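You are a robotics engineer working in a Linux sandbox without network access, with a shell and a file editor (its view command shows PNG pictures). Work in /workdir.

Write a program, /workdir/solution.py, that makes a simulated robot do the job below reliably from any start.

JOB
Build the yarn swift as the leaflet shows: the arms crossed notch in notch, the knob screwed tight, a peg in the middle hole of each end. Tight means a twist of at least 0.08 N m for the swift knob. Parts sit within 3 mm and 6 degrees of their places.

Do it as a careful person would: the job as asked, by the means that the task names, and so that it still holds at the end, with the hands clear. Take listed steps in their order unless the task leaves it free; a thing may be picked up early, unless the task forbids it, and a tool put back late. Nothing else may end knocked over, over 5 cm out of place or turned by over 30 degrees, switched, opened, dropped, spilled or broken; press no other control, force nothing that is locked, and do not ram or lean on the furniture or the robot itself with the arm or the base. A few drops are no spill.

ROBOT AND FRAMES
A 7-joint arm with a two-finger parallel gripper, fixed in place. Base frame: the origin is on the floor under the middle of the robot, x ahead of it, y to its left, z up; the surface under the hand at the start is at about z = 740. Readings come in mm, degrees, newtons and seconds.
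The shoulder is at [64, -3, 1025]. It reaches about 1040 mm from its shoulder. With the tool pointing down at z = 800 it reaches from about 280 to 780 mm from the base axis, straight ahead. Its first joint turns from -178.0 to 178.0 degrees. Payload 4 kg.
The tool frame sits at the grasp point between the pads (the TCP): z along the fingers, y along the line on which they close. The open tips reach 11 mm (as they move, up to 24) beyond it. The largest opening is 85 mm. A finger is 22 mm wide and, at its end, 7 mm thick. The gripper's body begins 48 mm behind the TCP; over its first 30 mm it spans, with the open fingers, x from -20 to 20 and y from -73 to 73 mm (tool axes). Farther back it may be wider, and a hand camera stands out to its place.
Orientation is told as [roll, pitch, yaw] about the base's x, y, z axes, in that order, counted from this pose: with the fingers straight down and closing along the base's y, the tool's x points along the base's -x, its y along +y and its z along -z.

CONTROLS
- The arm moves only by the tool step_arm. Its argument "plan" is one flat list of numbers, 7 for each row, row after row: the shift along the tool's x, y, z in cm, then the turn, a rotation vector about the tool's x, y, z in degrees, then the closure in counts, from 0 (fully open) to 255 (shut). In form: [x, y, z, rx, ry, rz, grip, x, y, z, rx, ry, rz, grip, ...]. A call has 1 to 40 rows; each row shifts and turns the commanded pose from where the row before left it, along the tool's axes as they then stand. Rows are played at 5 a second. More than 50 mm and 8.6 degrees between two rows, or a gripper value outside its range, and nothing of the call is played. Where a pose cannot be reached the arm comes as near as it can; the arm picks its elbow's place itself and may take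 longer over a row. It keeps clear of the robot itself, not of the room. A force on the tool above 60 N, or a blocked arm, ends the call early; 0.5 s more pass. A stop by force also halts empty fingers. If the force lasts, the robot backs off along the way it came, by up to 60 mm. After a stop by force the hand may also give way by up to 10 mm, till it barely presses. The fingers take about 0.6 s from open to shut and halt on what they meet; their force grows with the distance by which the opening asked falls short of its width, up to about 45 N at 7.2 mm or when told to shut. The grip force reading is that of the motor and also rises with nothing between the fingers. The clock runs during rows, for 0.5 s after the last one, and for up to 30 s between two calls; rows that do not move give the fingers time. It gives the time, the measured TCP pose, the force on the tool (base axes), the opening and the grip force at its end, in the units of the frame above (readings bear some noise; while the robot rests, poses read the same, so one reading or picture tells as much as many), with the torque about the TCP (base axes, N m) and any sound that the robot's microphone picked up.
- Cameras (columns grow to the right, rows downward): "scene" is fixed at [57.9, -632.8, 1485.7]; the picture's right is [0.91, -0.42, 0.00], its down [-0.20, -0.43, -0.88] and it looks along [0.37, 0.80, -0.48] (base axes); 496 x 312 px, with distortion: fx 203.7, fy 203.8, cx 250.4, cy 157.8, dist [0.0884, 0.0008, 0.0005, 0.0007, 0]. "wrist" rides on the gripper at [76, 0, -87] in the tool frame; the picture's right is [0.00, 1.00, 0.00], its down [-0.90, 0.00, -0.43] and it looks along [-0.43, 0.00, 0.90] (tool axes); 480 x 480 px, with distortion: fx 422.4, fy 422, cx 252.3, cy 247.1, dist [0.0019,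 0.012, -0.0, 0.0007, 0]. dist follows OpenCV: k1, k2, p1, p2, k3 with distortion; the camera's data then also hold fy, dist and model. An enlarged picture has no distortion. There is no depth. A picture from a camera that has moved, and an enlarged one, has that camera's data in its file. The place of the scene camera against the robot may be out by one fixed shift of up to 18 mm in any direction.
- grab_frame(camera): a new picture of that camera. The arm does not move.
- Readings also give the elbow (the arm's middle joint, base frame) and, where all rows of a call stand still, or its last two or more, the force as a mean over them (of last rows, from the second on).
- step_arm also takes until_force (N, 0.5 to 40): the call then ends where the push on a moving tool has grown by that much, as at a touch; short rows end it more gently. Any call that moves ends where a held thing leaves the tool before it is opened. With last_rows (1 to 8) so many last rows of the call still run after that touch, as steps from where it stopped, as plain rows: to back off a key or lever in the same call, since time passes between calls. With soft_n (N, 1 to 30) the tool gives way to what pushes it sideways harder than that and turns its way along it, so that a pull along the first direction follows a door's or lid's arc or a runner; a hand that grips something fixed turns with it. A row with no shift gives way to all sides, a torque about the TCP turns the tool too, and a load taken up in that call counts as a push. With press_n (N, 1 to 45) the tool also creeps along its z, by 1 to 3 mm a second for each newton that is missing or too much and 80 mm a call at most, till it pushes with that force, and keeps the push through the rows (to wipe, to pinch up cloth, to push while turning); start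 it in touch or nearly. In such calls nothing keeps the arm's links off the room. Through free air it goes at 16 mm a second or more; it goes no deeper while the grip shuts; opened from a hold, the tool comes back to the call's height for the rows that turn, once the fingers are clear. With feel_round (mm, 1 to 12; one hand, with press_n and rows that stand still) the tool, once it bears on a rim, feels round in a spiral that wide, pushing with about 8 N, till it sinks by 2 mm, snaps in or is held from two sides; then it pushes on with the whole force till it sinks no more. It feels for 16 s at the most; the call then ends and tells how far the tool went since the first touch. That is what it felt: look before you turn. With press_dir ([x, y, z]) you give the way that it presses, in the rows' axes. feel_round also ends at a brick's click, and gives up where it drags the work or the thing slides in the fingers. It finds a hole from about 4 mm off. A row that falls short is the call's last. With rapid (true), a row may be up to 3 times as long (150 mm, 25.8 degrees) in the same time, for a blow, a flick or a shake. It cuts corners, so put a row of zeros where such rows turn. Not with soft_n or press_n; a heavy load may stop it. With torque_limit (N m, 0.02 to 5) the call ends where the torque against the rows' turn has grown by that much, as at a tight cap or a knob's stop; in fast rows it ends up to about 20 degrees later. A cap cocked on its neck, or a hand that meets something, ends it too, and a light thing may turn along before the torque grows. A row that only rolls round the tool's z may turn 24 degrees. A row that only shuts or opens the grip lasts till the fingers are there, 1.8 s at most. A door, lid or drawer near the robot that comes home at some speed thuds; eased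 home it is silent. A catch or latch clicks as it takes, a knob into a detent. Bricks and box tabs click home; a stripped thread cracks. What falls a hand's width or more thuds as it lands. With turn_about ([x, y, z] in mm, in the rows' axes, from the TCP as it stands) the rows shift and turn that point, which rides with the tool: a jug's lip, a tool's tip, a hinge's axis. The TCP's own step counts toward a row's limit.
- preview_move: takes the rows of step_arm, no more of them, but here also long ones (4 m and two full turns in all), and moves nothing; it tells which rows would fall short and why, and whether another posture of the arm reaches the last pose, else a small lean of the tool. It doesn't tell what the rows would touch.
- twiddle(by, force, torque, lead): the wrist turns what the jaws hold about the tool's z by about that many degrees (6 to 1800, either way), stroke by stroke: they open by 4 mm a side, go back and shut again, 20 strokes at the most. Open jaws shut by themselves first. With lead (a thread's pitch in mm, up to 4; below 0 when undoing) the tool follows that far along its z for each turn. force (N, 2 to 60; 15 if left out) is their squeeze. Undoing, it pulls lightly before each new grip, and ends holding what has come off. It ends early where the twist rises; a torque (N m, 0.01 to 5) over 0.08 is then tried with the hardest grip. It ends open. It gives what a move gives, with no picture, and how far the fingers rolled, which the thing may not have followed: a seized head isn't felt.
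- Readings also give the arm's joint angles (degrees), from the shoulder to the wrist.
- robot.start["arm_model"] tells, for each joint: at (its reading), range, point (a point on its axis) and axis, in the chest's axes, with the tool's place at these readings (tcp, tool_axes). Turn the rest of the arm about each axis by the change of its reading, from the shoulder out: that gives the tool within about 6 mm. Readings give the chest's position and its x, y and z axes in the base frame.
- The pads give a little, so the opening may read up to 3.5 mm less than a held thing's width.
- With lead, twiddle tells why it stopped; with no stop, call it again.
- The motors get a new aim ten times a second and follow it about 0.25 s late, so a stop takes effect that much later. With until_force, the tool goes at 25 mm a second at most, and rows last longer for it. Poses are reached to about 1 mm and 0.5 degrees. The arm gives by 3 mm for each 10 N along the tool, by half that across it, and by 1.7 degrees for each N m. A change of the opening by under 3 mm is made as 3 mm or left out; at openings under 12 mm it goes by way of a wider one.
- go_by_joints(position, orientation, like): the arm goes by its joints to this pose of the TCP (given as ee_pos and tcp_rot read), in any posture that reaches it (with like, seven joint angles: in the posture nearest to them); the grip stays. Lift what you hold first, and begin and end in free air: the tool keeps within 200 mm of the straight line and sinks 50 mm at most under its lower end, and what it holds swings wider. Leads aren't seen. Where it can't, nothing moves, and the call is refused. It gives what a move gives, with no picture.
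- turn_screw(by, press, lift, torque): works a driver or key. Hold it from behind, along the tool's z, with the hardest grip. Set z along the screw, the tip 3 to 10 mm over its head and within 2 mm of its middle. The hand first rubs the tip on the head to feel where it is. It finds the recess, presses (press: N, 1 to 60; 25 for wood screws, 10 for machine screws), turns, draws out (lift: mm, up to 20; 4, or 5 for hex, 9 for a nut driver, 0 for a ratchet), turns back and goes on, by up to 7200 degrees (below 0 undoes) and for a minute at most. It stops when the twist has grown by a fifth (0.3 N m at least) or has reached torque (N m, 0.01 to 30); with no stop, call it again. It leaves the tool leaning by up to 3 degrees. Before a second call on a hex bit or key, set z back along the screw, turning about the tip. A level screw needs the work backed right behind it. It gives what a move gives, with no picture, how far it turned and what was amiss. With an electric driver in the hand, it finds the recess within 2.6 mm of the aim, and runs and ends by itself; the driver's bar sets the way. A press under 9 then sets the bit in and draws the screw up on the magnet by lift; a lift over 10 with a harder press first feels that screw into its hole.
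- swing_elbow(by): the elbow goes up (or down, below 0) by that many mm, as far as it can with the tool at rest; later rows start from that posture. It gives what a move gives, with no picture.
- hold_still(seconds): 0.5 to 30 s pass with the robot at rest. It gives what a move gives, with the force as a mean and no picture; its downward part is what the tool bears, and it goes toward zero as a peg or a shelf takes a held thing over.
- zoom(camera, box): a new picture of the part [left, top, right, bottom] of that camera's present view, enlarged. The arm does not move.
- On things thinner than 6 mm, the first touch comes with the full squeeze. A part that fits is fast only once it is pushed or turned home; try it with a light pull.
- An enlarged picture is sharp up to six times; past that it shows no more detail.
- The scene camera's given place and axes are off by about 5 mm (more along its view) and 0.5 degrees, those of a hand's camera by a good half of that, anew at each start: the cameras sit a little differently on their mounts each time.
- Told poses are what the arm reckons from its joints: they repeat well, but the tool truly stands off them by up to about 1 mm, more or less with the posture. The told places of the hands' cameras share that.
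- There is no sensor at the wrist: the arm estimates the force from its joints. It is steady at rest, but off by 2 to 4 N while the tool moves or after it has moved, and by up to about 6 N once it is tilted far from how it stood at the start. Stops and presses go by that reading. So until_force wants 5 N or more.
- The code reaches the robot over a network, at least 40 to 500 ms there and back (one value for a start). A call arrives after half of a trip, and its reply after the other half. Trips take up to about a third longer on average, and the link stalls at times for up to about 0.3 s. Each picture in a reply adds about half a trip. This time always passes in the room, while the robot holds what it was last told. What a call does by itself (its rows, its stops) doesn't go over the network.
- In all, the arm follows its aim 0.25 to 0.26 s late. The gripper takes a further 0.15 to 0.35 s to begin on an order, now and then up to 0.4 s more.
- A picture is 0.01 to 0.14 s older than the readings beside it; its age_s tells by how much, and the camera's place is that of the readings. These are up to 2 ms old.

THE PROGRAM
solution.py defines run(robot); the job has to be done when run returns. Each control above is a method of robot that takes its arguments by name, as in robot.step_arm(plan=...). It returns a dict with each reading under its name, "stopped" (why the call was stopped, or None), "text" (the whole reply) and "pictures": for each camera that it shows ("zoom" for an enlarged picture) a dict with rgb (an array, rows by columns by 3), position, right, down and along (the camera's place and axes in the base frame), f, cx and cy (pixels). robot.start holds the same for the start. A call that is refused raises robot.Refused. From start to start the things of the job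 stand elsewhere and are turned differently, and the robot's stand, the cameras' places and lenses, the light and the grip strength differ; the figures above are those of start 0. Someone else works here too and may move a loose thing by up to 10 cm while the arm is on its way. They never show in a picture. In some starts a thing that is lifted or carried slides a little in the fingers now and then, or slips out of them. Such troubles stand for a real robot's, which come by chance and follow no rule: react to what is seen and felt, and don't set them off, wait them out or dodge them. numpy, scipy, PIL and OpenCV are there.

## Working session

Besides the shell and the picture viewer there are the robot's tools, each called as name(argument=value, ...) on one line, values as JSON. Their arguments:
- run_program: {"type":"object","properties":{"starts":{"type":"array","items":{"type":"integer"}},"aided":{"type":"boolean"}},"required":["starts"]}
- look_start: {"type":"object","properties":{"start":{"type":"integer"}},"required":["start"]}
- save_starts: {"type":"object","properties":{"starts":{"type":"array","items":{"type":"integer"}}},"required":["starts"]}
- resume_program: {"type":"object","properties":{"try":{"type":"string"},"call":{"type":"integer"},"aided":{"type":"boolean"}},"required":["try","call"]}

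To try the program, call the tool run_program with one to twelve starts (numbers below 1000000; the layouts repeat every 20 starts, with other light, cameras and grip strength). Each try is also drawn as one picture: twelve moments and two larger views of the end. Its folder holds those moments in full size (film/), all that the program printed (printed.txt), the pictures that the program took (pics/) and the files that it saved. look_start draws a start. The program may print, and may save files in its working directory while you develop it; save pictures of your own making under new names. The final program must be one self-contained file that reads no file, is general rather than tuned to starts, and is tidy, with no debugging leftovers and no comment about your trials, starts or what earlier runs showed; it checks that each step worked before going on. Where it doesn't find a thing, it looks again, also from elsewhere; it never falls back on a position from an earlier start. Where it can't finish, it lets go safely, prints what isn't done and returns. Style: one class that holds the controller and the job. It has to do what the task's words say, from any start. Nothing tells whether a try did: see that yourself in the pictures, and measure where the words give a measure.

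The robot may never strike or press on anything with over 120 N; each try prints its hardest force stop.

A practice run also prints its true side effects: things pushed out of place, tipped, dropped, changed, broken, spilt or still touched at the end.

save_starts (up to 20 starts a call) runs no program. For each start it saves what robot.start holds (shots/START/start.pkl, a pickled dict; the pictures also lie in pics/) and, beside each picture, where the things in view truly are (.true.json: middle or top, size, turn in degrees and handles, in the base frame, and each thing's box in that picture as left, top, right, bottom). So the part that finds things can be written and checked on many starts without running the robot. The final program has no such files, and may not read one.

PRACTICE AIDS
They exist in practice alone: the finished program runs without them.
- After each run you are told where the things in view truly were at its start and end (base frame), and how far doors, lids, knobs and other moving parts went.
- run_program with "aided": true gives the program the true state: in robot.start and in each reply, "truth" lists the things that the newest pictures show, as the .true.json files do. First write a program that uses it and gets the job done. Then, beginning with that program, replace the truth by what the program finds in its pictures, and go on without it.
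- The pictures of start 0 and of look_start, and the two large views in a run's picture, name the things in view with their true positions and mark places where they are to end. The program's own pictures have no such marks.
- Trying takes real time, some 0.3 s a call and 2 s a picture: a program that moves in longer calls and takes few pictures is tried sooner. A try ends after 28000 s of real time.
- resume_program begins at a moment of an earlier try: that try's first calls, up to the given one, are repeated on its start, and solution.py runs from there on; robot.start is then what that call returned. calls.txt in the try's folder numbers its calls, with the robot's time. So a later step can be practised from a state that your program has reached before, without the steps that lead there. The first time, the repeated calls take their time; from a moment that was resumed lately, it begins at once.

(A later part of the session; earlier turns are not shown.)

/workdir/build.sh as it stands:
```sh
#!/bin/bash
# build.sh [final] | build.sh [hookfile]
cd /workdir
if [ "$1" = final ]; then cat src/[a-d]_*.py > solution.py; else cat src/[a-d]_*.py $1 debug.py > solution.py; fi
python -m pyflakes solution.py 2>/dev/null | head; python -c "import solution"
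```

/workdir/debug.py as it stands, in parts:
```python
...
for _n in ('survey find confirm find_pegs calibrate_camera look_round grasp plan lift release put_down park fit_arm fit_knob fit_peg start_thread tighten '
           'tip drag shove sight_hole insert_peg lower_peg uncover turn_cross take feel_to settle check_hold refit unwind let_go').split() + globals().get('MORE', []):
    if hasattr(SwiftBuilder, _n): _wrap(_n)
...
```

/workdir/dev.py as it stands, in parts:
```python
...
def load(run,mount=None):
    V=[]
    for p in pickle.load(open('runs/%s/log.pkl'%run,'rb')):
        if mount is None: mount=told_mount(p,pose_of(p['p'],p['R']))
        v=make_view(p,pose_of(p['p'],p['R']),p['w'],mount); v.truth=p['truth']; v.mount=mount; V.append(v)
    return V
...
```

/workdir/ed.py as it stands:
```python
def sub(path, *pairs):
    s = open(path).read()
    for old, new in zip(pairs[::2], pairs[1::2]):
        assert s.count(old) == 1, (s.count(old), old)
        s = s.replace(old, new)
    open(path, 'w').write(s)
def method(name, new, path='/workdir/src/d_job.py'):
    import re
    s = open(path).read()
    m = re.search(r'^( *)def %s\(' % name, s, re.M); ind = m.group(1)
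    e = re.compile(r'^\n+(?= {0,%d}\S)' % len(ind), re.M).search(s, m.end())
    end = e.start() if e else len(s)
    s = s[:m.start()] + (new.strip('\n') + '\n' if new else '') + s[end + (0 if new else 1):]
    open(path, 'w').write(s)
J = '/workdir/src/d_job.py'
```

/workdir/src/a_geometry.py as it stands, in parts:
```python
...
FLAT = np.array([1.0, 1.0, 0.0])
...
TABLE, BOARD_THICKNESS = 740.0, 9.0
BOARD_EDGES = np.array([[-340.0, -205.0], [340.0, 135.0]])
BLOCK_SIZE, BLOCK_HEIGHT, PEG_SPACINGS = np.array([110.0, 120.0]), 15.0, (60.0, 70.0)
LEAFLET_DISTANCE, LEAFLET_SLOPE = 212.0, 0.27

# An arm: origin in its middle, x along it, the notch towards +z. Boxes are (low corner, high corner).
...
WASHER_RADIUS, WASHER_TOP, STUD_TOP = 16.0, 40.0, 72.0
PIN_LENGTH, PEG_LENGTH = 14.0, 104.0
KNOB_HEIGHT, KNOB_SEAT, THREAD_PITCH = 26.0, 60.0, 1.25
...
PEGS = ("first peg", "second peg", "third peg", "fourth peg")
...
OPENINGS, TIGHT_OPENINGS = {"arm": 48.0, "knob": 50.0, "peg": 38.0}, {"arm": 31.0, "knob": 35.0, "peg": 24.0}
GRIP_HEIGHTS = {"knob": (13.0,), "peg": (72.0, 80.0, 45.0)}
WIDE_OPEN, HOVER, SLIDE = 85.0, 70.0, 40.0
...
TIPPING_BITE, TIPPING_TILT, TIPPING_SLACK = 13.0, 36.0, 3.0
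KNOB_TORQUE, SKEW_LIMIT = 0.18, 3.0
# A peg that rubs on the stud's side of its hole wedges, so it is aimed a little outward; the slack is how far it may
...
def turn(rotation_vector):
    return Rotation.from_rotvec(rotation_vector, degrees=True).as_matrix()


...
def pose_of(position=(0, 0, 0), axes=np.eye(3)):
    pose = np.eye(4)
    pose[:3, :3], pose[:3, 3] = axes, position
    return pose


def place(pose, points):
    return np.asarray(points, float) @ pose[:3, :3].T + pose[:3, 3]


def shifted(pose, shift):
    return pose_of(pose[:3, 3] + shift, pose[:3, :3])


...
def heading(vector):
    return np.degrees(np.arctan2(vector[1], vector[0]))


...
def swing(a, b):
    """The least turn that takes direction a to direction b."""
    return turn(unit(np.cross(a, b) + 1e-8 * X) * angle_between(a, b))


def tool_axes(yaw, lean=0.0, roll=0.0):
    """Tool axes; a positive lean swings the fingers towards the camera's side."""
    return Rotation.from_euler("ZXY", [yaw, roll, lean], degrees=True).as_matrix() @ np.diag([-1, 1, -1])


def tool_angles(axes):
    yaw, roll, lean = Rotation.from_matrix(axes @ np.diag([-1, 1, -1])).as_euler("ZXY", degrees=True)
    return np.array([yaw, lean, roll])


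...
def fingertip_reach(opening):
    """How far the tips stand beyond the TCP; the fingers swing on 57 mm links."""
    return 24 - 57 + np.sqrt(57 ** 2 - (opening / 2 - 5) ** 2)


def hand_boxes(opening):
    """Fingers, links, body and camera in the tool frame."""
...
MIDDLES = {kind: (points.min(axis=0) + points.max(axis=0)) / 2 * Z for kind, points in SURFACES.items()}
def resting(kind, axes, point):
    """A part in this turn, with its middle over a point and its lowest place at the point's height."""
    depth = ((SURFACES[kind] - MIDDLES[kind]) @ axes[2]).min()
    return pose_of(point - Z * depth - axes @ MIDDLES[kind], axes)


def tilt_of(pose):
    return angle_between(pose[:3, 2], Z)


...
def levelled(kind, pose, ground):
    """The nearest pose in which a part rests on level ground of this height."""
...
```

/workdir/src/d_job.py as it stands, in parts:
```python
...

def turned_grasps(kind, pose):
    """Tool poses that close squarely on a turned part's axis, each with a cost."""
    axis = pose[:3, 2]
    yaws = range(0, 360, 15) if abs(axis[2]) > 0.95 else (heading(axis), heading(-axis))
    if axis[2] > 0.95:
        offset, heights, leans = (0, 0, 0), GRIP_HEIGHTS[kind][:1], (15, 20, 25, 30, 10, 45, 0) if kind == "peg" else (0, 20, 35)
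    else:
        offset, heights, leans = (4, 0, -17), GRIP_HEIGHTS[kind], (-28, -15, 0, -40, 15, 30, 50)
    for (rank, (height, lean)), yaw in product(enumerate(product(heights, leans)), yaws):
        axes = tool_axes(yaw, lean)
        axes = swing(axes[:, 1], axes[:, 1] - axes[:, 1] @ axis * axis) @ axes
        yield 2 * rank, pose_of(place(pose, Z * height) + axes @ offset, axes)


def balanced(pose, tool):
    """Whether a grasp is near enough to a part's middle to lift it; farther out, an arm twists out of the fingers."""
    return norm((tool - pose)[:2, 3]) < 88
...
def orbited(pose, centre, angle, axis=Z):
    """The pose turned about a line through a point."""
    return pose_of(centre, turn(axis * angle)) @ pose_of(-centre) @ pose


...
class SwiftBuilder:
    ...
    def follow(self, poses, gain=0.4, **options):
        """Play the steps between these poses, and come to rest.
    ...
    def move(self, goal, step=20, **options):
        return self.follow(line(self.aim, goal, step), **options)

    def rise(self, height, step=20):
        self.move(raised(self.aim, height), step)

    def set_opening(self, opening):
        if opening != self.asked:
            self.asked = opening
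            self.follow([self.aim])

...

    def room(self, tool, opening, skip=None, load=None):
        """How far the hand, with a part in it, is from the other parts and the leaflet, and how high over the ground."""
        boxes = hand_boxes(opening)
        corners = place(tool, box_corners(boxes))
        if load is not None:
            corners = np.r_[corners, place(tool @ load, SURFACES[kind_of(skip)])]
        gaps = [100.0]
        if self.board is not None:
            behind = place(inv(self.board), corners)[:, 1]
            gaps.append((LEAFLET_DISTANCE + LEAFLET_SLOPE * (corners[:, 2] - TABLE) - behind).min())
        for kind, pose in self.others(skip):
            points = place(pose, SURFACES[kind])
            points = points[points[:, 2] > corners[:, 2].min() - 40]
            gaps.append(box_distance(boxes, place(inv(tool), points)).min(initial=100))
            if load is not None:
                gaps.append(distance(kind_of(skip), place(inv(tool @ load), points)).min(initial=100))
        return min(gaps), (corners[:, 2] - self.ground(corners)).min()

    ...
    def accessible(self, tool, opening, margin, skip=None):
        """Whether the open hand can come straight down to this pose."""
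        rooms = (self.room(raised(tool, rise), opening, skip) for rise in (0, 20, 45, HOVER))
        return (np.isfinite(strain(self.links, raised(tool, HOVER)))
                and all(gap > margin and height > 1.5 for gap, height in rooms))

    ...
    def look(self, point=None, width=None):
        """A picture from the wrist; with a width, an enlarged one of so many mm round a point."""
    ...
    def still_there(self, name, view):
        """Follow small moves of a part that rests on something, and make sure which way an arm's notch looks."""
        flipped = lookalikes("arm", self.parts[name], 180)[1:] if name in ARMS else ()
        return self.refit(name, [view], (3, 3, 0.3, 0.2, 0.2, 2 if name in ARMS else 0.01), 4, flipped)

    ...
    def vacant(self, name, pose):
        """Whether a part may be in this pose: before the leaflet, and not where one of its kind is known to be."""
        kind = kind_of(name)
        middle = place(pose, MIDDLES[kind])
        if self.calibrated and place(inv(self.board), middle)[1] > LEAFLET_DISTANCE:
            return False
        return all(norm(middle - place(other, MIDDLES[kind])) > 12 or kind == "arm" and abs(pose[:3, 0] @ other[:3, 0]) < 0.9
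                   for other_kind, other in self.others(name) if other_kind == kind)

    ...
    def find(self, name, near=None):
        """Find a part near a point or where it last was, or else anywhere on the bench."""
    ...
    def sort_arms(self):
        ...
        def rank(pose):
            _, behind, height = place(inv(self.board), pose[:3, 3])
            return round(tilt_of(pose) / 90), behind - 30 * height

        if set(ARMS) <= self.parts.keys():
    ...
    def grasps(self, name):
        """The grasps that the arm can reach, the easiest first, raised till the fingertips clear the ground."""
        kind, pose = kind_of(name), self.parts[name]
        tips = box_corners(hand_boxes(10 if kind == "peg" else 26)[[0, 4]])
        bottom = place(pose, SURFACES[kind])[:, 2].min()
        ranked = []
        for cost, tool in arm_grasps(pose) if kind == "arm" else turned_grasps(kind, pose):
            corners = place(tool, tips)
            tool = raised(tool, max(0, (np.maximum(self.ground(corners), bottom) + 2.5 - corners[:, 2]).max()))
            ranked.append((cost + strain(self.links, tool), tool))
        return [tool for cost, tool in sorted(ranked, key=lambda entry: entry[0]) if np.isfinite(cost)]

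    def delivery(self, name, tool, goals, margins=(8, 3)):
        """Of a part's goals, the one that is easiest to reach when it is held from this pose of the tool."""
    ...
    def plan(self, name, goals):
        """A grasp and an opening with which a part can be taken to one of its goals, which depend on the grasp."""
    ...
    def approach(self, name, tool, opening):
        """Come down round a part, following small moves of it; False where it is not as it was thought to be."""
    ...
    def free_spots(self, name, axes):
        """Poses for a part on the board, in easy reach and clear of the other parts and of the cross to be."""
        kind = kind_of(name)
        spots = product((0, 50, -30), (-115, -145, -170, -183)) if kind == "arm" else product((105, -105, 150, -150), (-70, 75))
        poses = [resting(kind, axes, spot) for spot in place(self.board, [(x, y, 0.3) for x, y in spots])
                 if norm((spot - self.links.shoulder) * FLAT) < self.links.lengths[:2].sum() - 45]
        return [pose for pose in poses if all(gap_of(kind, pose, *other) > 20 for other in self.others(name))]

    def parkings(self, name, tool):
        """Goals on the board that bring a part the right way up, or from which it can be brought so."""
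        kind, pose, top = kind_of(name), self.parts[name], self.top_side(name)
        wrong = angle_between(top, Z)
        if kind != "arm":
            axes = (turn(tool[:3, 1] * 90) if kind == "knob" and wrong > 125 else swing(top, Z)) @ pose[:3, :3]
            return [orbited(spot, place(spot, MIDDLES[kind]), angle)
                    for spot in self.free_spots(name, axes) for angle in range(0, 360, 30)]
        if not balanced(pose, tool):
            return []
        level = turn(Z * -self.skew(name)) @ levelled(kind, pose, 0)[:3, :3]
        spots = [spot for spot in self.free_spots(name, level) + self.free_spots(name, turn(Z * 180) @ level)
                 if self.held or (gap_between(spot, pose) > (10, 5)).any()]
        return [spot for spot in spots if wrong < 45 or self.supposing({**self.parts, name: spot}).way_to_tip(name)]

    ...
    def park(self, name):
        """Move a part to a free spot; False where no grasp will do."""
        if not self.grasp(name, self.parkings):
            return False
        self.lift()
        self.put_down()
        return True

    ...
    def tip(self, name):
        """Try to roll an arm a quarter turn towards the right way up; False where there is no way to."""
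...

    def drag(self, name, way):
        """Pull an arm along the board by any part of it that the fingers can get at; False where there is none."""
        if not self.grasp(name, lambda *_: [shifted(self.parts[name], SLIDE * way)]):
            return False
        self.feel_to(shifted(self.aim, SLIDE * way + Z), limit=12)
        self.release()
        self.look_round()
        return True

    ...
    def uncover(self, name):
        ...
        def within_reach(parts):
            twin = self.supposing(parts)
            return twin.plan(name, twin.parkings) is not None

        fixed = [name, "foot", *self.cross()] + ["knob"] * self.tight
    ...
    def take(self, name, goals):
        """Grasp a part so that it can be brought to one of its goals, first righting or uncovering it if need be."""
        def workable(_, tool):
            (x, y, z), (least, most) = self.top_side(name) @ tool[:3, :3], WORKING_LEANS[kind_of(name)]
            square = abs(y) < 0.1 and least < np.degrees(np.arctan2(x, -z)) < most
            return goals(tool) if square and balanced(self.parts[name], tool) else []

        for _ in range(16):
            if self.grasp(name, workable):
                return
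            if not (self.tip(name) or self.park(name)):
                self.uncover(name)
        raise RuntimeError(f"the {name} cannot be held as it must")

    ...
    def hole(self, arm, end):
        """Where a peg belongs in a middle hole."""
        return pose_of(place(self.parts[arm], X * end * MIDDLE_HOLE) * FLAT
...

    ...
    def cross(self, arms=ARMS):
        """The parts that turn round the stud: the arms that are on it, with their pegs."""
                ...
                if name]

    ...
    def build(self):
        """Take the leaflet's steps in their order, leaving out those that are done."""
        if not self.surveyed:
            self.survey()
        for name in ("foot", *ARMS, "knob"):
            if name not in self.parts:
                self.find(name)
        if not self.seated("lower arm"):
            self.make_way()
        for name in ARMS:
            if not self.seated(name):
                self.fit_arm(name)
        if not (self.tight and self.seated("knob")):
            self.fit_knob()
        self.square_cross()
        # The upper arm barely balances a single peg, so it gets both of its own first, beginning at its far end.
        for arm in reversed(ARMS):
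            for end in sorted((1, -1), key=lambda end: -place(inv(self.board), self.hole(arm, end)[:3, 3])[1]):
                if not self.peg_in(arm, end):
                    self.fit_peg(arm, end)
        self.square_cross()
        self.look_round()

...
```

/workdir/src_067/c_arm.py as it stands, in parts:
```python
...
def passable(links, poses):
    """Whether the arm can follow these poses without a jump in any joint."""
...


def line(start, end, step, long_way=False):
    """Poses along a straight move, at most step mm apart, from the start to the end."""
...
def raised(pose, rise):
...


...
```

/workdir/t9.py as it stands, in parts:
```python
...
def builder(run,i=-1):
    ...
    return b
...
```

```bash
cd /workdir; cat src/b_vision.py; cat t9.py; cat mkstate.py; cat lg.sh; cat dev.py
```

```text
# ---------------------------------------------------------------- pictures

def told_mount(picture, tool):
    """The camera's pose in the tool frame, as the robot tells it."""
    left, _, right = np.linalg.svd(np.array([picture["right"], picture["down"], picture["along"]]).T)
    return inv(tool) @ pose_of(picture["position"], left @ right)


def make_view(picture, tool, opening, mount):
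    return SimpleNamespace(rgb=np.float32(picture["rgb"]), tool=tool, camera=tool @ mount, hand=hand_boxes(opening),
                           focal=np.array([picture["f"], picture.get("fy", picture["f"])]),
                           centre=np.array([picture["cx"], picture["cy"]]), dist=picture.get("dist", np.zeros(5)))


def project(view, points, camera=None):
    local = place(inv(view.camera if camera is None else camera), points)
    x, y = np.moveaxis(np.clip(local[..., :2] / np.maximum(local[..., 2:], 1), -2, 2), -1, 0)
    k1, k2, p1, p2, k3 = view.dist
    r2 = x * x + y * y
    bulge = 1 + r2 * (k1 + r2 * (k2 + r2 * k3))
    return view.centre + view.focal * np.stack([x * bulge + 2 * p1 * x * y + p2 * (r2 + 2 * x * x),
                                                y * bulge + 2 * p2 * x * y + p1 * (r2 + 2 * y * y)], axis=-1)


def sample(image, pixels):
    return cv2.remap(image, np.float32(pixels), None, cv2.INTER_CUBIC, borderMode=cv2.BORDER_REPLICATE)


def in_picture(view, pixels, margin):
    return ((pixels >= margin) & (pixels <= np.array(view.rgb.shape[1::-1]) - 1 - margin)).all(axis=-1)


def box_round(view, point, width):
    """The square part of a picture that shows so many mm round a point."""
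    size = np.array(view.rgb.shape[1::-1])
    half = np.clip(view.focal[0] * width / 2 / norm(point - view.camera[:3, 3]), size.min() / 12, size.min() / 2.5)
    middle = np.clip(project(view, point), half, size - half)
    return np.int32(np.r_[middle - half, middle + half]).tolist()


def behind_boxes(view, points, pose, boxes):
    """Which lines of sight to these points pass through one of the boxes."""
    eye, ends = place(inv(pose), view.camera[:3, 3]), place(inv(pose), points)
    ways = (ends - eye)[:, None]
    with np.errstate(divide="ignore", invalid="ignore"):
        first, second = (boxes[:, 0] - eye) / ways, (boxes[:, 1] - eye) / ways
    enter, leave = np.minimum(first, second).max(axis=-1), np.maximum(first, second).min(axis=-1)
    return ((enter < leave) & (enter > 0.05) & (enter < 1)).any(axis=1)


def hidden(view, points, others=()):
    """Which points lie behind the hand or behind other parts, given as (kind, pose)."""
    behind = behind_boxes(view, points, view.tool, view.hand)
    for kind, pose in others:
        if kind == "arm":
            behind |= behind_boxes(view, points, pose, ARM_BOXES + [[-1], [1]] * FLAT)
            continue
        eye, ends = place(inv(pose), view.camera[:3, 3]), place(inv(pose), points)
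        ways = unit(eye - ends)
        nearest = ((Z * PROFILES[kind][-1, 1] / 2 - ends) * ways).sum(axis=1)
        lengths = np.maximum(nearest[:, None] + np.linspace(-1, 1, 25) * PROFILES[kind].max() * 0.6, 3)
        behind |= distance(kind, ends[:, None] + ways[:, None] * lengths[..., None]).min(axis=1) < 1
    return behind


# ---------------------------------------------------------------- fitting outlines

def match_edges(view, kind, pose, reach, others=()):
    """Search across the part's expected outline, up to reach mm to each side, for its edges in the picture."""
    edges = outline(kind, place(inv(pose), view.camera[:3, 3]))
    points = place(pose, edges[:, :3])
    pixels = project(view, points)
    seen = in_picture(view, pixels, 4) & ~hidden(view, points, others)
    if seen.sum() < 6:
        return None
    edges, points, pixels = edges[seen], points[seen], pixels[seen]
    along = unit(project(view, points + 0.1 * edges[:, 3:6] @ pose[:3, :3].T) - pixels)
    across = along[:, ::-1] * [1, -1]
    outward = project(view, points + 0.1 * edges[:, 6:9] @ pose[:3, :3].T) - pixels
    across *= np.where((outward * across).sum(axis=1, keepdims=True) < 0, -1, 1)
    scale = view.focal[0] / norm(points - view.camera[:3, 3], axis=1)
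    span = max(2.5, reach * np.median(scale))
    blur = max(0.9, span / 7)
    offsets = np.arange(-round((span + 3 * blur) / blur * 2), round((span + 3 * blur) / blur * 2) + 1) * blur / 2
    line = pixels[:, None] + offsets[:, None] * across[:, None]
    colours = np.mean([sample(view.rgb, line + side * along[:, None]) for side in (-1.2, 0, 1.2)], axis=0)
    # Blur spreads bright over dark, except in linear light; so steps in brightness are placed there.
    gamma = 1 + 1.2 * edges[:, 10, None, None]
    colours = (np.maximum(colours, 0) + 15) ** gamma
    step = -7 * gaussian_filter1d(colours, 2, axis=1, order=1) / colours.mean(axis=1, keepdims=True) / gamma
    strength = (edges[:, 9:10] * (step @ TINTS[kind]) + edges[:, 10:11] * step.mean(axis=2)
                + edges[:, 11:12] * norm(step, axis=2) / np.sqrt(3))
    middle, low, high = strength[:, 1:-1], strength[:, :-2], strength[:, 2:]
    peaks = np.where((middle >= low) & (middle > high), middle, 0) * np.maximum(
        0, 1 - (offsets[1:-1] / (1.3 * span)) ** 2)
    pick = np.arange(len(peaks)), peaks.argmax(axis=1)
    fraction = (high - low)[pick] / np.maximum(2 * (2 * middle - low - high)[pick], 1e-6)
    offset = offsets[1:-1][pick[1]] + np.clip(fraction, -1, 1) * blur / 2
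    return SimpleNamespace(view=view, local=edges[:, :3], found=pixels + offset[:, None] * across, across=across,
                           scale=scale, weight=edges[:, 12], clarity=np.clip((peaks[pick] - 0.03) / 0.12, 0, 1))


def misfit(match, pose, camera=None):
    """How far, in mm, the matched edges lie from those of the part in this pose."""
    error = project(match.view, place(pose, match.local), camera) - match.found
    return (error * match.across).sum(axis=1) / match.scale


def fit(views, kind, guess, spread, reach, others=(), frame=None):
    """Fit a part to pictures. The spread is that of the guess: shifts and turns in a frame, by default at the part.

    Gives the pose, the share of the outline in view that the pictures bear out, and the amount in view.
    """
    frame, pose, lever = pose_of(guess[:3, 3]) if frame is None else frame, guess, np.eye(6)
    lever[:3, 3:] = np.radians(np.cross(np.eye(3), frame[:3, 3] - guess[:3, 3])).T
    prior = np.kron(np.eye(2), frame[:3, :3].T) @ lever / np.array(spread, float)[:, None]
    reaches = [reach * 0.6 ** k for k in range(8) if reach * 0.6 ** k > 1.0] + [1.0, 0.8]
    for reach in reaches:
        matches = [match for match in (match_edges(view, kind, pose, reach, others) for view in views) if match]
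        if not matches:
            return SimpleNamespace(pose=guess, score=0.0, amount=0.0, matches=[])
        errors = np.concatenate([misfit(match, pose) for match in matches])
        slopes = np.array([np.concatenate([misfit(match, nudged(pose, 0.05 * step)) for match in matches]) - errors
                           for step in np.eye(6)]).T / 0.05
        pixel = np.concatenate([1 / match.scale for match in matches])
        weight = np.concatenate([match.weight for match in matches])
        clarity = np.concatenate([match.clarity for match in matches])
        noise = np.maximum(0.25 * reach, 0.6 * pixel)
        step, offset = np.zeros(6), difference(pose, guess)
        for softness in (3, 2, 1.4, 1, 1, 1):
            trust = weight * clarity / (1 + ((errors + slopes @ step) / (softness * noise)) ** 2) ** 2 / (2 * noise) ** 2
            step = -np.linalg.solve(slopes.T @ (trust[:, None] * slopes) + prior.T @ prior,
                                    slopes.T @ (trust * errors) + prior.T @ prior @ offset)
        pose = nudged(pose, step)
    agreement = clarity * np.exp(-((errors + slopes @ step) / np.maximum(0.6, 1.6 * pixel)) ** 2)
    return SimpleNamespace(pose=pose, score=weight @ agreement / weight.sum(), amount=weight.sum(), matches=matches)


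def calibrate(sightings, mount, floor):
    """The camera's pose in the tool frame and the height of the board, from level parts seen in several turns of the hand.

    Each sighting is (number of the part, its pose, matched edges).
    """
    numbers = sorted({number for number, _, _ in sightings})
    poses = {number: pose for number, pose, _ in sightings}

    def errors(values):
        moved = {number: nudged(poses[number], [x, y, values[6], 0, 0, spin])
                 for number, (x, y, spin) in zip(numbers, values[7:].reshape(-1, 3))}
        misfits = [misfit(match, moved[number], match.view.tool @ nudged(mount, values[:6]))
                   * np.sqrt(match.weight) * match.clarity for number, _, match in sightings]
        return np.concatenate(misfits)

    def residuals(values):
        soft = 0.3 * np.arcsinh(errors(values) / 0.3)
        level = floor + values[6] - TABLE - BOARD_THICKNESS
        return np.r_[soft, values[:3] / 3, values[3:6] / 0.4, level / 1.0, values[7:] / 30]

    values = least_squares(residuals, np.zeros(7 + 3 * len(numbers)), max_nfev=20).x
    return nudged(mount, values[:6]), floor + values[6]


# ---------------------------------------------------------------- searching whole pictures

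def overhead(view, centre, size, step, angle=0.0, others=()):
    """The picture as a map of the level plane through centre: log colours, where they are seen, and the places."""
    ticks = np.arange(-size / 2, size / 2, step)
    grid = centre + ticks[None, :, None] * direction(angle) + ticks[:, None, None] * direction(angle + 90)
    pixels = project(view, grid)
    coarse = grid[::4, ::4]
    covered = hidden(view, coarse.reshape(-1, 3), others).reshape(coarse.shape[:2])
    covered = cv2.resize(cv2.dilate(np.uint8(covered), np.ones((3, 3))), grid.shape[:2], interpolation=cv2.INTER_NEAREST)
    colours = np.log(np.maximum(sample(cv2.GaussianBlur(view.rgb, (0, 0), 0.7), pixels), 0) + 15)
    return colours, np.float32(in_picture(view, pixels, 2) & (covered == 0)), grid


def local_mean(field, seen, mask):
    """The mean of the seen part of a field under a mask, at each place; nan where too little is seen."""
    kernel = np.float32(mask / mask.sum())
    share = cv2.filter2D(seen, -1, kernel, borderType=cv2.BORDER_CONSTANT)
    total = cv2.filter2D(np.float32(field * seen), -1, kernel, borderType=cv2.BORDER_CONSTANT)
    return np.where(share > 0.6, total / np.maximum(share, 0.6), np.nan)


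def peaks(scores, least, count, apart):
    """The highest places of a map, at least so many cells apart, as indices."""
    scores, found = np.nan_to_num(scores, nan=-1.0), []
    while len(found) < count and scores.max() >= least:
        row, column = np.unravel_index(scores.argmax(), scores.shape)
        found.append((row, column))
        scores[max(0, row - apart):row + apart + 1, max(0, column - apart):column + apart + 1] = -1
    return found


def gaze_point(view, height):
    origin, along = view.camera[:3, 3], view.camera[:3, 2]
    return origin + along * (height - origin[2]) / along[2]


def field_of(view, height):
    """The middle and width of what a picture shows of a level plane."""
    centre = gaze_point(view, height)
    return centre, 1.5 * norm(centre - view.camera[:3, 3])


def find_blobs(view, kind, height, radius, least, others=()):
    """Middles of round patches of a part's colour."""
    step = radius / 10
    colours, seen, grid = overhead(view, *field_of(view, height), step, others=others)
    field = colours @ TINTS[kind]
    ranges = np.hypot(*np.mgrid[-16:17, -16:17])
    scores = local_mean(field, seen, ranges < 9) - local_mean(field, seen, (ranges > 12) & (ranges < 16))
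    return [grid[peak] for peak in peaks(scores, least, 3, 20)]


def find_bars(view, kind, height, length, width, least, others=()):
    """Middles and headings of straight bars of a part's colour, the clearest first."""
    step = width / 8
    colours, seen, grid = overhead(view, *field_of(view, height), step, others=others)
    layers = np.float32(np.dstack([np.clip(colours @ TINTS[kind] - np.median((colours @ TINTS[kind])[seen > 0]),
                                           -0.1, 0.5) * seen, seen]))
    cells, size = round(length / step), len(grid)
    found = []
    for angle in np.arange(0, 180, np.degrees(0.5 * width / length)):
        warp = cv2.getRotationMatrix2D((size / 2, size / 2), angle, 1)
        turned = cv2.warpAffine(layers, warp, (size, size))

        def mean(long, wide, down=0, right=0):
            sums = np.roll(cv2.blur(turned, (long, wide), borderType=cv2.BORDER_CONSTANT), (down, right), (0, 1))
            return np.where(sums[..., 1] > 0.5, sums[..., 0] / np.maximum(sums[..., 1], 0.5), np.nan)

        ends = np.fmax(mean(5, 7, right=cells // 2 + 4), mean(5, 7, right=-cells // 2 - 4))
        scores = mean(cells, 7) - np.fmax(mean(cells, 3, 7), mean(cells, 3, -7)) - 0.15 * np.nan_to_num(ends)
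        for row, column in peaks(scores, least, 5, 8):
            x, y = cv2.invertAffineTransform(warp) @ [column, row, 1]
            found.append((scores[row, column], grid[0, 0] + step * np.array([x, y, 0]), angle))
    bars = []
    for _, middle, angle in sorted(found, key=lambda bar: -bar[0]):
        if all(abs((middle - other) @ direction(way + 90)) > width or abs((middle - other) @ direction(way)) > length
               or abs(wrap(2 * (angle - way))) > 40 for other, way in bars):
            bars.append((middle, angle))
    return bars[:4]


def find_heads(views, centre, size):
    """Places where the round heads of standing pegs show in all the views; centre is at the height of their tops."""
    step = 0.6
    rows, columns = np.mgrid[-20:21, -20:21] * step
    doubled = 2 * np.arctan2(rows, columns)
    scores = []
    for view, (radius, depth) in product(views, ((6, 0), (9, 4))):
        colours, seen, grid = overhead(view, centre - Z * depth, size, step)
        gx, gy = (cv2.Sobel(cv2.GaussianBlur(colours, (0, 0), 1), -1, *order, scale=1 / 8) for order in ((1, 0), (0, 1)))
        limit = seen / ((gx * gx + gy * gy).sum(axis=2) + 0.03 ** 2)
        band = np.exp(-((np.hypot(rows, columns) - radius) / 0.8) ** 2)
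        scores.append(sum(cv2.filter2D(np.float32(field.sum(axis=2) * limit), -1, band * wave / band.sum())
                          for field, wave in ((gx * gx - gy * gy, np.cos(doubled)), (2 * gx * gy, np.sin(doubled)))))
    return [grid[peak] * FLAT + Z * centre[2] for peak in peaks(np.mean(scores, axis=0), 0.15, 6, 30)]
import pickle,glob,sys,time
exec(open('src/a_geometry.py').read()+open('src/b_vision.py').read()+open('src/c_arm.py').read()+open('src/d_job.py').read())
np.set_printoptions(precision=1,suppress=True,linewidth=200)
def builder(run,i=-1):
    d=pickle.load(open(glob.glob('runs/%s*/views.pkl'%run)[0],'rb')); v=d['views'][i]
    b=SwiftBuilder.__new__(SwiftBuilder); b.links=links_of({'arm_model':d['model'],'chest position':d['chest']})
    b.__dict__.update({k:v[k] for k in 'parts held in_hand mount floor board block tight tool opening'.split()}); b.aim=b.tool; b.calibrated=b.surveyed=True; b.handled=None
    return b
if __name__=='__main__':
    for run in ('067_start22','067_start14','069_start101','069_start102'):
        b=builder(run); print(run,b.links.lengths,b.links.shoulder,place(inv(b.board),b.links.shoulder))
        for n in PEGS:
            if n in b.parts and tilt_of(b.parts[n])>10:
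                p=inv(b.board)@b.parts[n]; print('  ',n,place(p,[[0,0,0],[0,0,104]]).ravel(),'r',norm((place(b.parts[n],Z*52)-b.links.shoulder)*FLAT).round())
import sys,pickle,glob,base64
d=pickle.load(open(glob.glob('runs/%s*/views.pkl'%sys.argv[1])[0],'rb')); v=d['views'][int(sys.argv[2])]
S={k:v[k] for k in 'parts held in_hand mount floor board block tight home'.split() if k in v}; S.update(model=d['model'],chest=d['chest'])
open('state.py','w').write('STATE = %r\n'%base64.b64encode(pickle.dumps(S)))
print(v['clock']); [print(l.strip()) for l in open(glob.glob('runs/%s*/calls.txt'%sys.argv[1])[0]) if abs(float(l.split()[1])-v['clock'])<4]
#!/bin/bash
# compact log: lg.sh RUN [from] [to]
f=$(ls -d runs/$1*/log.txt | head -1)
awk -v a=${2:-0} -v b=${3:-9999} '$1+0>=a && $1+0<=b || $1 !~ /^[0-9.]+$/' $f | grep -v "rough\|LOOK\|refit \|check_hold\|feel_to\|settle\|= None\|plan \|sight_hole\|PEG rel\|= \.$\|= True$\|= False$\|= True \[\|  grasp \|unwind\|confirm \|take \|changed by as much\|^ *[0-9.]* *lift" | grep -v "^  *File\|^  *try: r\|~^^\|^  *raise\|^LookupError\|^$" | sed 's/  */ /g; s/ ax / /; s/ h / h/' | cut -c1-${4:-140}
import pickle,glob,sys,time
exec(open('src/a_geometry.py').read()+open('src/b_vision.py').read())
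np.set_printoptions(precision=2,suppress=True,linewidth=200)
X0=np.array([1.84,-0.1,-2.19,-0.41,0.06,0.27])
def load(run,mount=None):
    V=[]
    for p in pickle.load(open('runs/%s/log.pkl'%run,'rb')):
        if mount is None: mount=told_mount(p,pose_of(p['p'],p['R']))
        v=make_view(p,pose_of(p['p'],p['R']),p['w'],mount); v.truth=p['truth']; v.mount=mount; V.append(v)
    return V
def tpose(t):
    c=np.array(t['centre']); R=turn(Z*t['yaw'])
    if 'arm' in t['name']: return 'arm',pose_of(c,R@turn(X*180*(t['tilt']>90)))
    k=t['name'].split()[1]; return k,pose_of(c-Z*PROFILES[k][-1,1]/2,R)
def things(v): return [tpose(t) for t in v.truth if t['name'].startswith('swift')]
def draw(v,items,s=2,hand=False,crop=None,others=()):
    im=cv2.resize(np.uint8(v.rgb)[:,:,::-1],None,fx=s,fy=s,interpolation=cv2.INTER_CUBIC)
    for k,P in items:
        e=outline(k,place(inv(P),v.camera[:3,3])); pts=place(P,e[:,:3]); h=hidden(v,pts,others)
        for q,hh in zip(project(v,pts),h): cv2.circle(im,tuple(np.int32(np.round(((q+.5)*s-.5)*8))),8,(255,0,255) if hh else (0,255,0),-1,cv2.LINE_AA,3)
    if hand:
        for b in v.hand[:8]:
            q=project(v,place(v.tool,box_corners([b]))); cv2.polylines(im,[cv2.convexHull(np.int32(q*s))],True,(0,255,255),1)
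    if crop is not None:
        c=np.int32(project(v,crop[0])*s); r=crop[1]; im=cv2.copyMakeBorder(im,r,r,r,r,0)[c[1]:c[1]+2*r,c[0]:c[0]+2*r]
    return im
def sheet(ims,cols,f='v/t1.png'):
    h=max(i.shape[0] for i in ims);w=max(i.shape[1] for i in ims); ims=[cv2.copyMakeBorder(i,0,h-i.shape[0],0,w-i.shape[1],0) for i in ims]
    while len(ims)%cols: ims.append(ims[0]*0)
    cv2.imwrite(f,np.vstack([np.hstack(ims[k:k+cols]) for k in range(0,len(ims),cols)]))
def loadv(run,last=None):
    d=pickle.load(open(glob.glob('runs/%s*/views.pkl'%run)[0],'rb')); V=[]
    for p in d['views'][:last]:
        v=make_view(dict(p['picture'],rgb=np.zeros((4,4,3)) if p['picture']['rgb'] is None else cv2.imdecode(p['picture']['rgb'],1)),p['tool'],p['opening'],p['mount']); v.__dict__.update({k:p[k] for k in p if k not in('picture','tool')}); V.append(v)
    return V
def show(v,s=1.3,**k):
    items=[(kind_of(n),p) for n,p in v.parts.items()]
    im=draw(v,[],s=s)
    for n,(kk,P) in enumerate(items):
        e=outline(kk,place(inv(P),v.camera[:3,3])); pts=place(P,e[:,:3]); h=hidden(v,pts,items[:n]+items[n+1:])
        for q in project(v,pts)[~h]: cv2.circle(im,tuple(np.int32(np.round(((q+.5)*s-.5)*8))),7,(0,255,0),-1,cv2.LINE_AA,3)
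    return im
```

```bash
cd /workdir; python t9.py; python - <<'E'
import json,glob,numpy as np
for s in range(20):
    f=glob.glob('shots/%d/**/*scene*.true.json'%s,recursive=True)
    if not f: continue
    T=json.load(open(f[0])); T=T if isinstance(T,list) else T.get('things',T)
    if s==0: print([ (t['name'],t.get('size')) for t in T]); print([t for t in T if 'leaf' in t['name']])
E
```

```text
067_start22 [420.7 314.5 309.5] [  60.1    0.  1024.8] [ -45.9 -596.6  276. ]
067_start14 [420.8 314.4 309.5] [  60.    -0.1 1024.8] [-145.5 -597.4  274.5]
   first peg [ 15.  132.    8.8 -87.4 113.7   8.8] r 728.0
   second peg [ 620.7 -142.5   -1.4  525.8 -100.    -1.5] r 862.0
   third peg [-219.   139.3    8.8 -306.9   83.6    8.8] r 718.0
069_start101 [420.9 314.4 309.5] [  60.     0.  1024.8] [ -97.9 -546.4  275.8]
   second peg [-209.1  182.3   -0.2 -106.4  166.    -0.2] r 723.0
   fourth peg [ 5.3 17.8 79.5 69.3 50.6  4.4] r 596.0
069_start102 [420.8 314.4 309.5] [  60.     0.  1024.7] [ -49.9 -597.2  276.7]
   third peg [  -4.   188.9    0.8 -107.8  182.3    0.8] r 783.0
[('swift arm', [400.0, 26.0, 18.0]), ('swift arm', [400.0, 26.0, 18.0]), ('swift peg', [17.0, 17.0, 104.0]), ('swift peg', [17.0, 17.0, 104.0]), ('swift peg', [17.0, 17.0, 104.0]), ('swift peg', [17.0, 17.0, 104.0]), ('swift knob', [30.0, 30.0, 26.0]), ('yarn swift project board', [680.0, 340.0, 24.0])]
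[]
```

```bash
cd /workdir; ls runs/069_start102 runs/069_start102/film | head -30; grep -n "RES" runs/069_start10*/log.txt | grep -v "RES ok" | cut -c1-200; grep -rl leaflet shots/*/ | head -3
```

```text
runs/069_start102:
calls.txt
film
film.png
log.txt
pics
printed.txt
solution.py
views.pkl

runs/069_start102/film:
00_0s.png
01_42s.png
02_81s.png
03_120s.png
04_154s.png
05_195s.png
06_286s.png
07_357s.png
08_483s.png
09_675s.png
10_878s.png
11_1039s.png
runs/069_start101/log.txt:1016:1154.5  RES job [] 45/0 -45/0|0/0 0/0 0/0 0/0
runs/069_start101/log.txt:1943:1646.3  RES EVENT 7 lower flung 47/0 -44/0|-54/137 -88/90 -88/90 1/0
runs/069_start101/log.txt:2708:2326.8  RES recovered in 681 ['no peg stands in 2 of the middle holes'] 47/0 -44/0|-54/136 0/0 0/0 -97/90
runs/069_start102/log.txt:921:1039.3  RES job ['no peg stands in 1 of the middle holes'] -47/0 45/0|0/0 0/0 -97/90 0/0
runs/069_start103/log.txt:748: 850.0  RES job [] -42/0 46/0|0/0 0/0 0/0 0/0
runs/069_start104/log.txt:708: 818.0  RES job [] -43/0 47/0|0/0 0/0 0/0 0/0
runs/069_start104/log.txt:2669:2018.0  RES EVENT 19 release flung -26/0 65/3|-7/6 -88/90 -88/90 -88/90
runs/069_start104/log.txt:3593:2788.7  RES recovered in 771 [] -42/0 46/0|0/0 0/0 0/0 0/0
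shots/15/pics/000_wrist.true.json
shots/15/pics/000_scene.true.json
```

```bash
cd /workdir; python - <<'E'
import json,glob,numpy as np
for s in range(20):
  for f in glob.glob('shots/%d/pics/*.true.json'%s):
    T=json.load(open(f)); T=T if isinstance(T,list) else T.get('things',T)
    for t in T:
        if 'leaf' in t['name']: print(s,f[-20:],{k:v for k,v in t.items() if k!='box'})
E
python - <<'E'
import cv2,numpy as np
a=[cv2.imread('/workdir/runs/069_start102/film/11_1039s.png'),cv2.imread(sorted(__import__('glob').glob('/workdir/runs/069_start101/film/11_*'))[0])]
print([x.shape for x in a]); cv2.imwrite('/workdir/v/t1.png',np.vstack(a))
E
```

```text
15 /000_wrist.true.json {'name': 'yarn swift leaflet', 'centre': [690.0, 530.0, 873.0], 'size': [420.0, 193.0, 265.0], 'yaw': -42.0, 'tilt': 0, 'foot_top_z': [740.0, 1005.0]}
15 /000_scene.true.json {'name': 'yarn swift leaflet', 'centre': [690.0, 530.0, 873.0], 'size': [420.0, 193.0, 265.0], 'yaw': -42.0, 'tilt': 0, 'foot_top_z': [740.0, 1005.0]}
[(400, 640, 3), (400, 640, 3)]
```

View /workdir/v/t1.png

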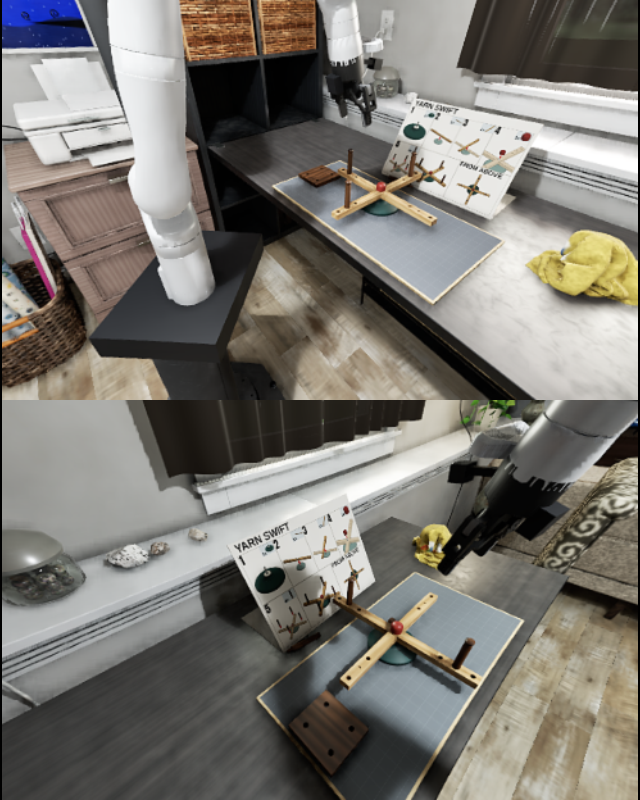

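```bash
cd /workdir; cp -r src src_072; cat > /tmp/e.py <<'E'
from ed import *
A='/workdir/src/a_geometry.py'
sub(A, 'LEAFLET_DISTANCE, LEAFLET_SLOPE = 212.0, 0.27\n',
'''# The leaflet leans back from somewhere between these distances. Both fingers fit round a peg in the lane before it.
LEAFLET_DISTANCES, LEAFLET_SLOPE, LANE = (185.0, 245.0), 0.42, 164.0
''',
'PIN_LENGTH, PEG_LENGTH = 14.0, 104.0', 'PIN_LENGTH, PEG_LENGTH, PEG_RADIUS = 14.0, 104.0, 8.0',
'KNOB_TORQUE, SKEW_LIMIT', '''# To roll a peg, the shut fingertips press this deep on it and move it this far at a time.
ROLLING_PRESS, ROLLING_STROKE = 1.5, 14.0
KNOB_TORQUE, SKEW_LIMIT''')
method('turned_grasps', '''
def turned_grasps(kind, pose):
    """Tool poses that close squarely on a turned part's axis, each with a cost. Rolled round it, they reach farther."""
    axis, standing = pose[:3, 2], abs(pose[2, 2]) > 0.95
    yaws = range(0, 360, 15) if standing else (heading(axis), heading(-axis))
    rolls = (0,) if standing else (0, 9, -9, 15, -15, 20, -20)
    if axis[2] > 0.95:
        offset, heights = (0, 0, 0), GRIP_HEIGHTS[kind][:1]
        leans = (15, 20, 25, 30, 10, 45, 0) if kind == "peg" else (0, 20, 35)
    else:
        offset, heights, leans = (4, 0, -17), GRIP_HEIGHTS[kind], (-28, -15, 0, -40, 15, 30, 50)
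    for (rank, (roll, height, lean)), yaw in product(enumerate(product(rolls, heights, leans)), yaws):
        axes = tool_axes(yaw, lean)
        axes = turn(axis * roll) @ swing(axes[:, 1], axes[:, 1] - axes[:, 1] @ axis * axis) @ axes
        yield 2 * rank, pose_of(place(pose, Z * height) + axes @ offset, axes)
''')
sub(J, '''            behind = place(inv(self.board), corners)[:, 1]
            gaps.append((LEAFLET_DISTANCE + LEAFLET_SLOPE * (corners[:, 2] - TABLE) - behind).min())
''', '''            gaps.append((self.leaflet() + LEAFLET_SLOPE * (corners[:, 2] - TABLE) - self.behind(corners)).min())
''',
'''    def room(self, tool''', '''    def behind(self, points):
        """How far points lie behind the foot, towards the leaflet."""
        return (points - self.board[:3, 3]) @ self.board[:3, 1]

    def leaflet(self):
        """How far behind the foot the leaflet stands at the least; it is beyond any peg that has rolled up to it."""
        ends = [place(self.parts[name], Z * height) for name in PEGS if name in self.parts for height in (0, PEG_LENGTH)]
        return max([LEAFLET_DISTANCES[0]] + [self.behind(end) + 6 for end in ends])

    def handy(self, point):
        """Whether a hand that points straight down reaches a point with ease."""
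        return norm((point - self.links.shoulder) * FLAT) < self.links.lengths[:2].sum() - 45

    def room(self, tool''',
'place(inv(self.board), middle)[1] > LEAFLET_DISTANCE', 'self.behind(middle) > LEAFLET_DISTANCES[1]',
'hand_boxes(10 if kind == "peg" else 26)', 'hand_boxes(18 if kind == "peg" else 26)',
'''        poses = [resting(kind, axes, spot) for spot in place(self.board, [(x, y, 0.3) for x, y in spots])
                 if norm((spot - self.links.shoulder) * FLAT) < self.links.lengths[:2].sum() - 45]
''', '''        poses = [resting(kind, axes, spot) for spot in place(self.board, [(x, y, 0.3) for x, y in spots]) if self.handy(spot)]
''',
'''            return [orbited(spot, place(spot, MIDDLES[kind]), angle)
                    for spot in self.free_spots(name, axes) for angle in range(0, 360, 30)]
''', '''            spots = [orbited(spot, place(spot, MIDDLES[kind]), angle)
                     for spot in self.free_spots(name, axes) for angle in range(0, 360, 30)]
            if self.handy(place(pose, MIDDLES[kind])):
                return spots
            level = levelled(kind, pose, 0)[:3, :3]
            return spots + [spot for angle in range(0, 360, 60) for spot in self.free_spots(name, turn(Z * angle) @ level)]
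''',
'''    def drag(self, name, way):''', '''    def way_to_roll(self, name):
        """Where the shut fingertips begin and end as they roll a lying peg towards the lane; None where they cannot."""
        pose = self.parts[name]
        across = np.cross(Z, pose[:3, 2])
        across, behind = across * np.sign(across @ self.board[:3, 1]), self.behind(place(pose, MIDDLES["peg"]))
        stroke = np.clip(LANE - behind, -ROLLING_STROKE, ROLLING_STROKE)
        if name not in PEGS or behind < BOARD_EDGES[1, 1] or abs(stroke) < 3 or across @ self.board[:3, 1] < 0.7:
            return None
        for lean, height in product((22, 30), (54, 40, 68)):
            axes = tool_axes(heading(-across), lean)
            start = pose_of(place(pose, Z * height) - axes @ (stroke / 2, 0, fingertip_reach(0) + PEG_RADIUS), axes)
            end = shifted(start, stroke * (across + axes[:, 0]))
            if all(self.accessible(tool, 0, 0, name) for tool in (start, end)) and passable(self.links, [start, end]):
                return start, end
        return None

    def roll_peg(self, name):
        """Roll a peg a little way from the leaflet or the board's edge; False where there is no way to."""
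        stroke, before = self.way_to_roll(name), self.parts[name]
        if stroke is None:
            return False
        if self.approach(name, raised(stroke[0], 1), 0):
            start, end = (raised(tool, -ROLLING_PRESS) for tool in self.way_to_roll(name) or stroke)
            self.follow([self.aim] + line(start, end, 3), until_force=20)
            self.parts[name] = shifted(before, (self.tool - start)[:3, 3] * FLAT / 2)
        self.move(self.aim @ pose_of(-10 * Z), 5)
        self.rise(HOVER)
        self.set_opening(OPENINGS["peg"])
        if not self.still_there(name, self.look()):
            self.find(name)
        return True

    def drag(self, name, way):''',
'''            return twin.plan(name, twin.parkings) is not None
''', '''            return twin.way_to_roll(name) or twin.plan(name, twin.parkings)
''',
'if not (self.tip(name) or self.park(name)):', 'if not (self.tip(name) or self.park(name) or self.roll_peg(name)):',
'''            _, behind, height = place(inv(self.board), pose[:3, 3])
            return round(tilt_of(pose) / 90), behind - 30 * height
''', '''            return round(tilt_of(pose) / 90), self.behind(pose[:3, 3]) - 30 * pose[2, 3]
''',
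'-place(inv(self.board), self.hole(arm, end)[:3, 3])[1]', '-self.behind(self.hole(arm, end)[:3, 3])')
E
PYTHONPATH=. python /tmp/e.py; sed -i "s/'tip drag shove/'tip roll_peg drag shove/" debug.py; ./build.sh h_none.py
cat > t10.py <<'E'
exec(open('t9.py').read().split("if __name__")[0])
for run in ('067_start14','069_start101','069_start102'):
    b=builder(run); print(run)
    for n in PEGS:
        if n in b.parts and tilt_of(b.parts[n])>10:
            for k in range(4):
                t=time.time(); p=b.plan(n,b.parkings); t=time.time()-t
                print('  ',n,'y %.0f'%b.behind(place(b.parts[n],Z*52)),'%.1fs'%t, None if p is None else (tool_angles(p[0][:3,:3]),p[1],(inv(p[0])@b.parts[n])[:3,3], 'goal tilt %.0f'%tilt_of(b.delivery(n,p[0],b.parkings(n,p[0]),[3]))))
                if p is not None: break
                w=b.way_to_roll(n); print('      roll',None if w is None else (tool_angles(w[0][:3,:3]),(w[1]-w[0])[:3,3]))
                if w is None: break
                b.parts[n]=shifted(b.parts[n],(w[1]-w[0])[:3,3]*FLAT/2)
E
python t10.py
```

```text
067_start14
   first peg y 123 0.3s (array([144.9,  15. ,   0. ]), 38.0, array([65. ,  0. , 37.7]), 'goal tilt 90')
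   second peg y -121 0.2s (array([110.7,  50. ,  -9. ]), 38.0, array([42.9,  0.9, 82.1]), 'goal tilt 0')
   third peg y 111 0.2s (array([-12.9, -28. ,   0. ]), 38.0, array([-64.4,   0. ,  56.8]), 'goal tilt 90')
069_start101
   second peg y 174 2.9s (array([-53.9,  15. ,  15. ]), 24.0, array([64. , -1.6, 41.4]), 'goal tilt 90')
   fourth peg y 34 5.4s None
      roll None
069_start102
   third peg y 186 1.3s None
      roll (array([-131.1,   22. ,    0. ]), array([-17.7, -20.3,  -5.2]))
   third peg y 172 1.7s None
      roll (array([-131.1,   22. ,    0. ]), array([-10.3, -11.8,  -3. ]))
   third peg y 164 4.2s None
      roll None
```

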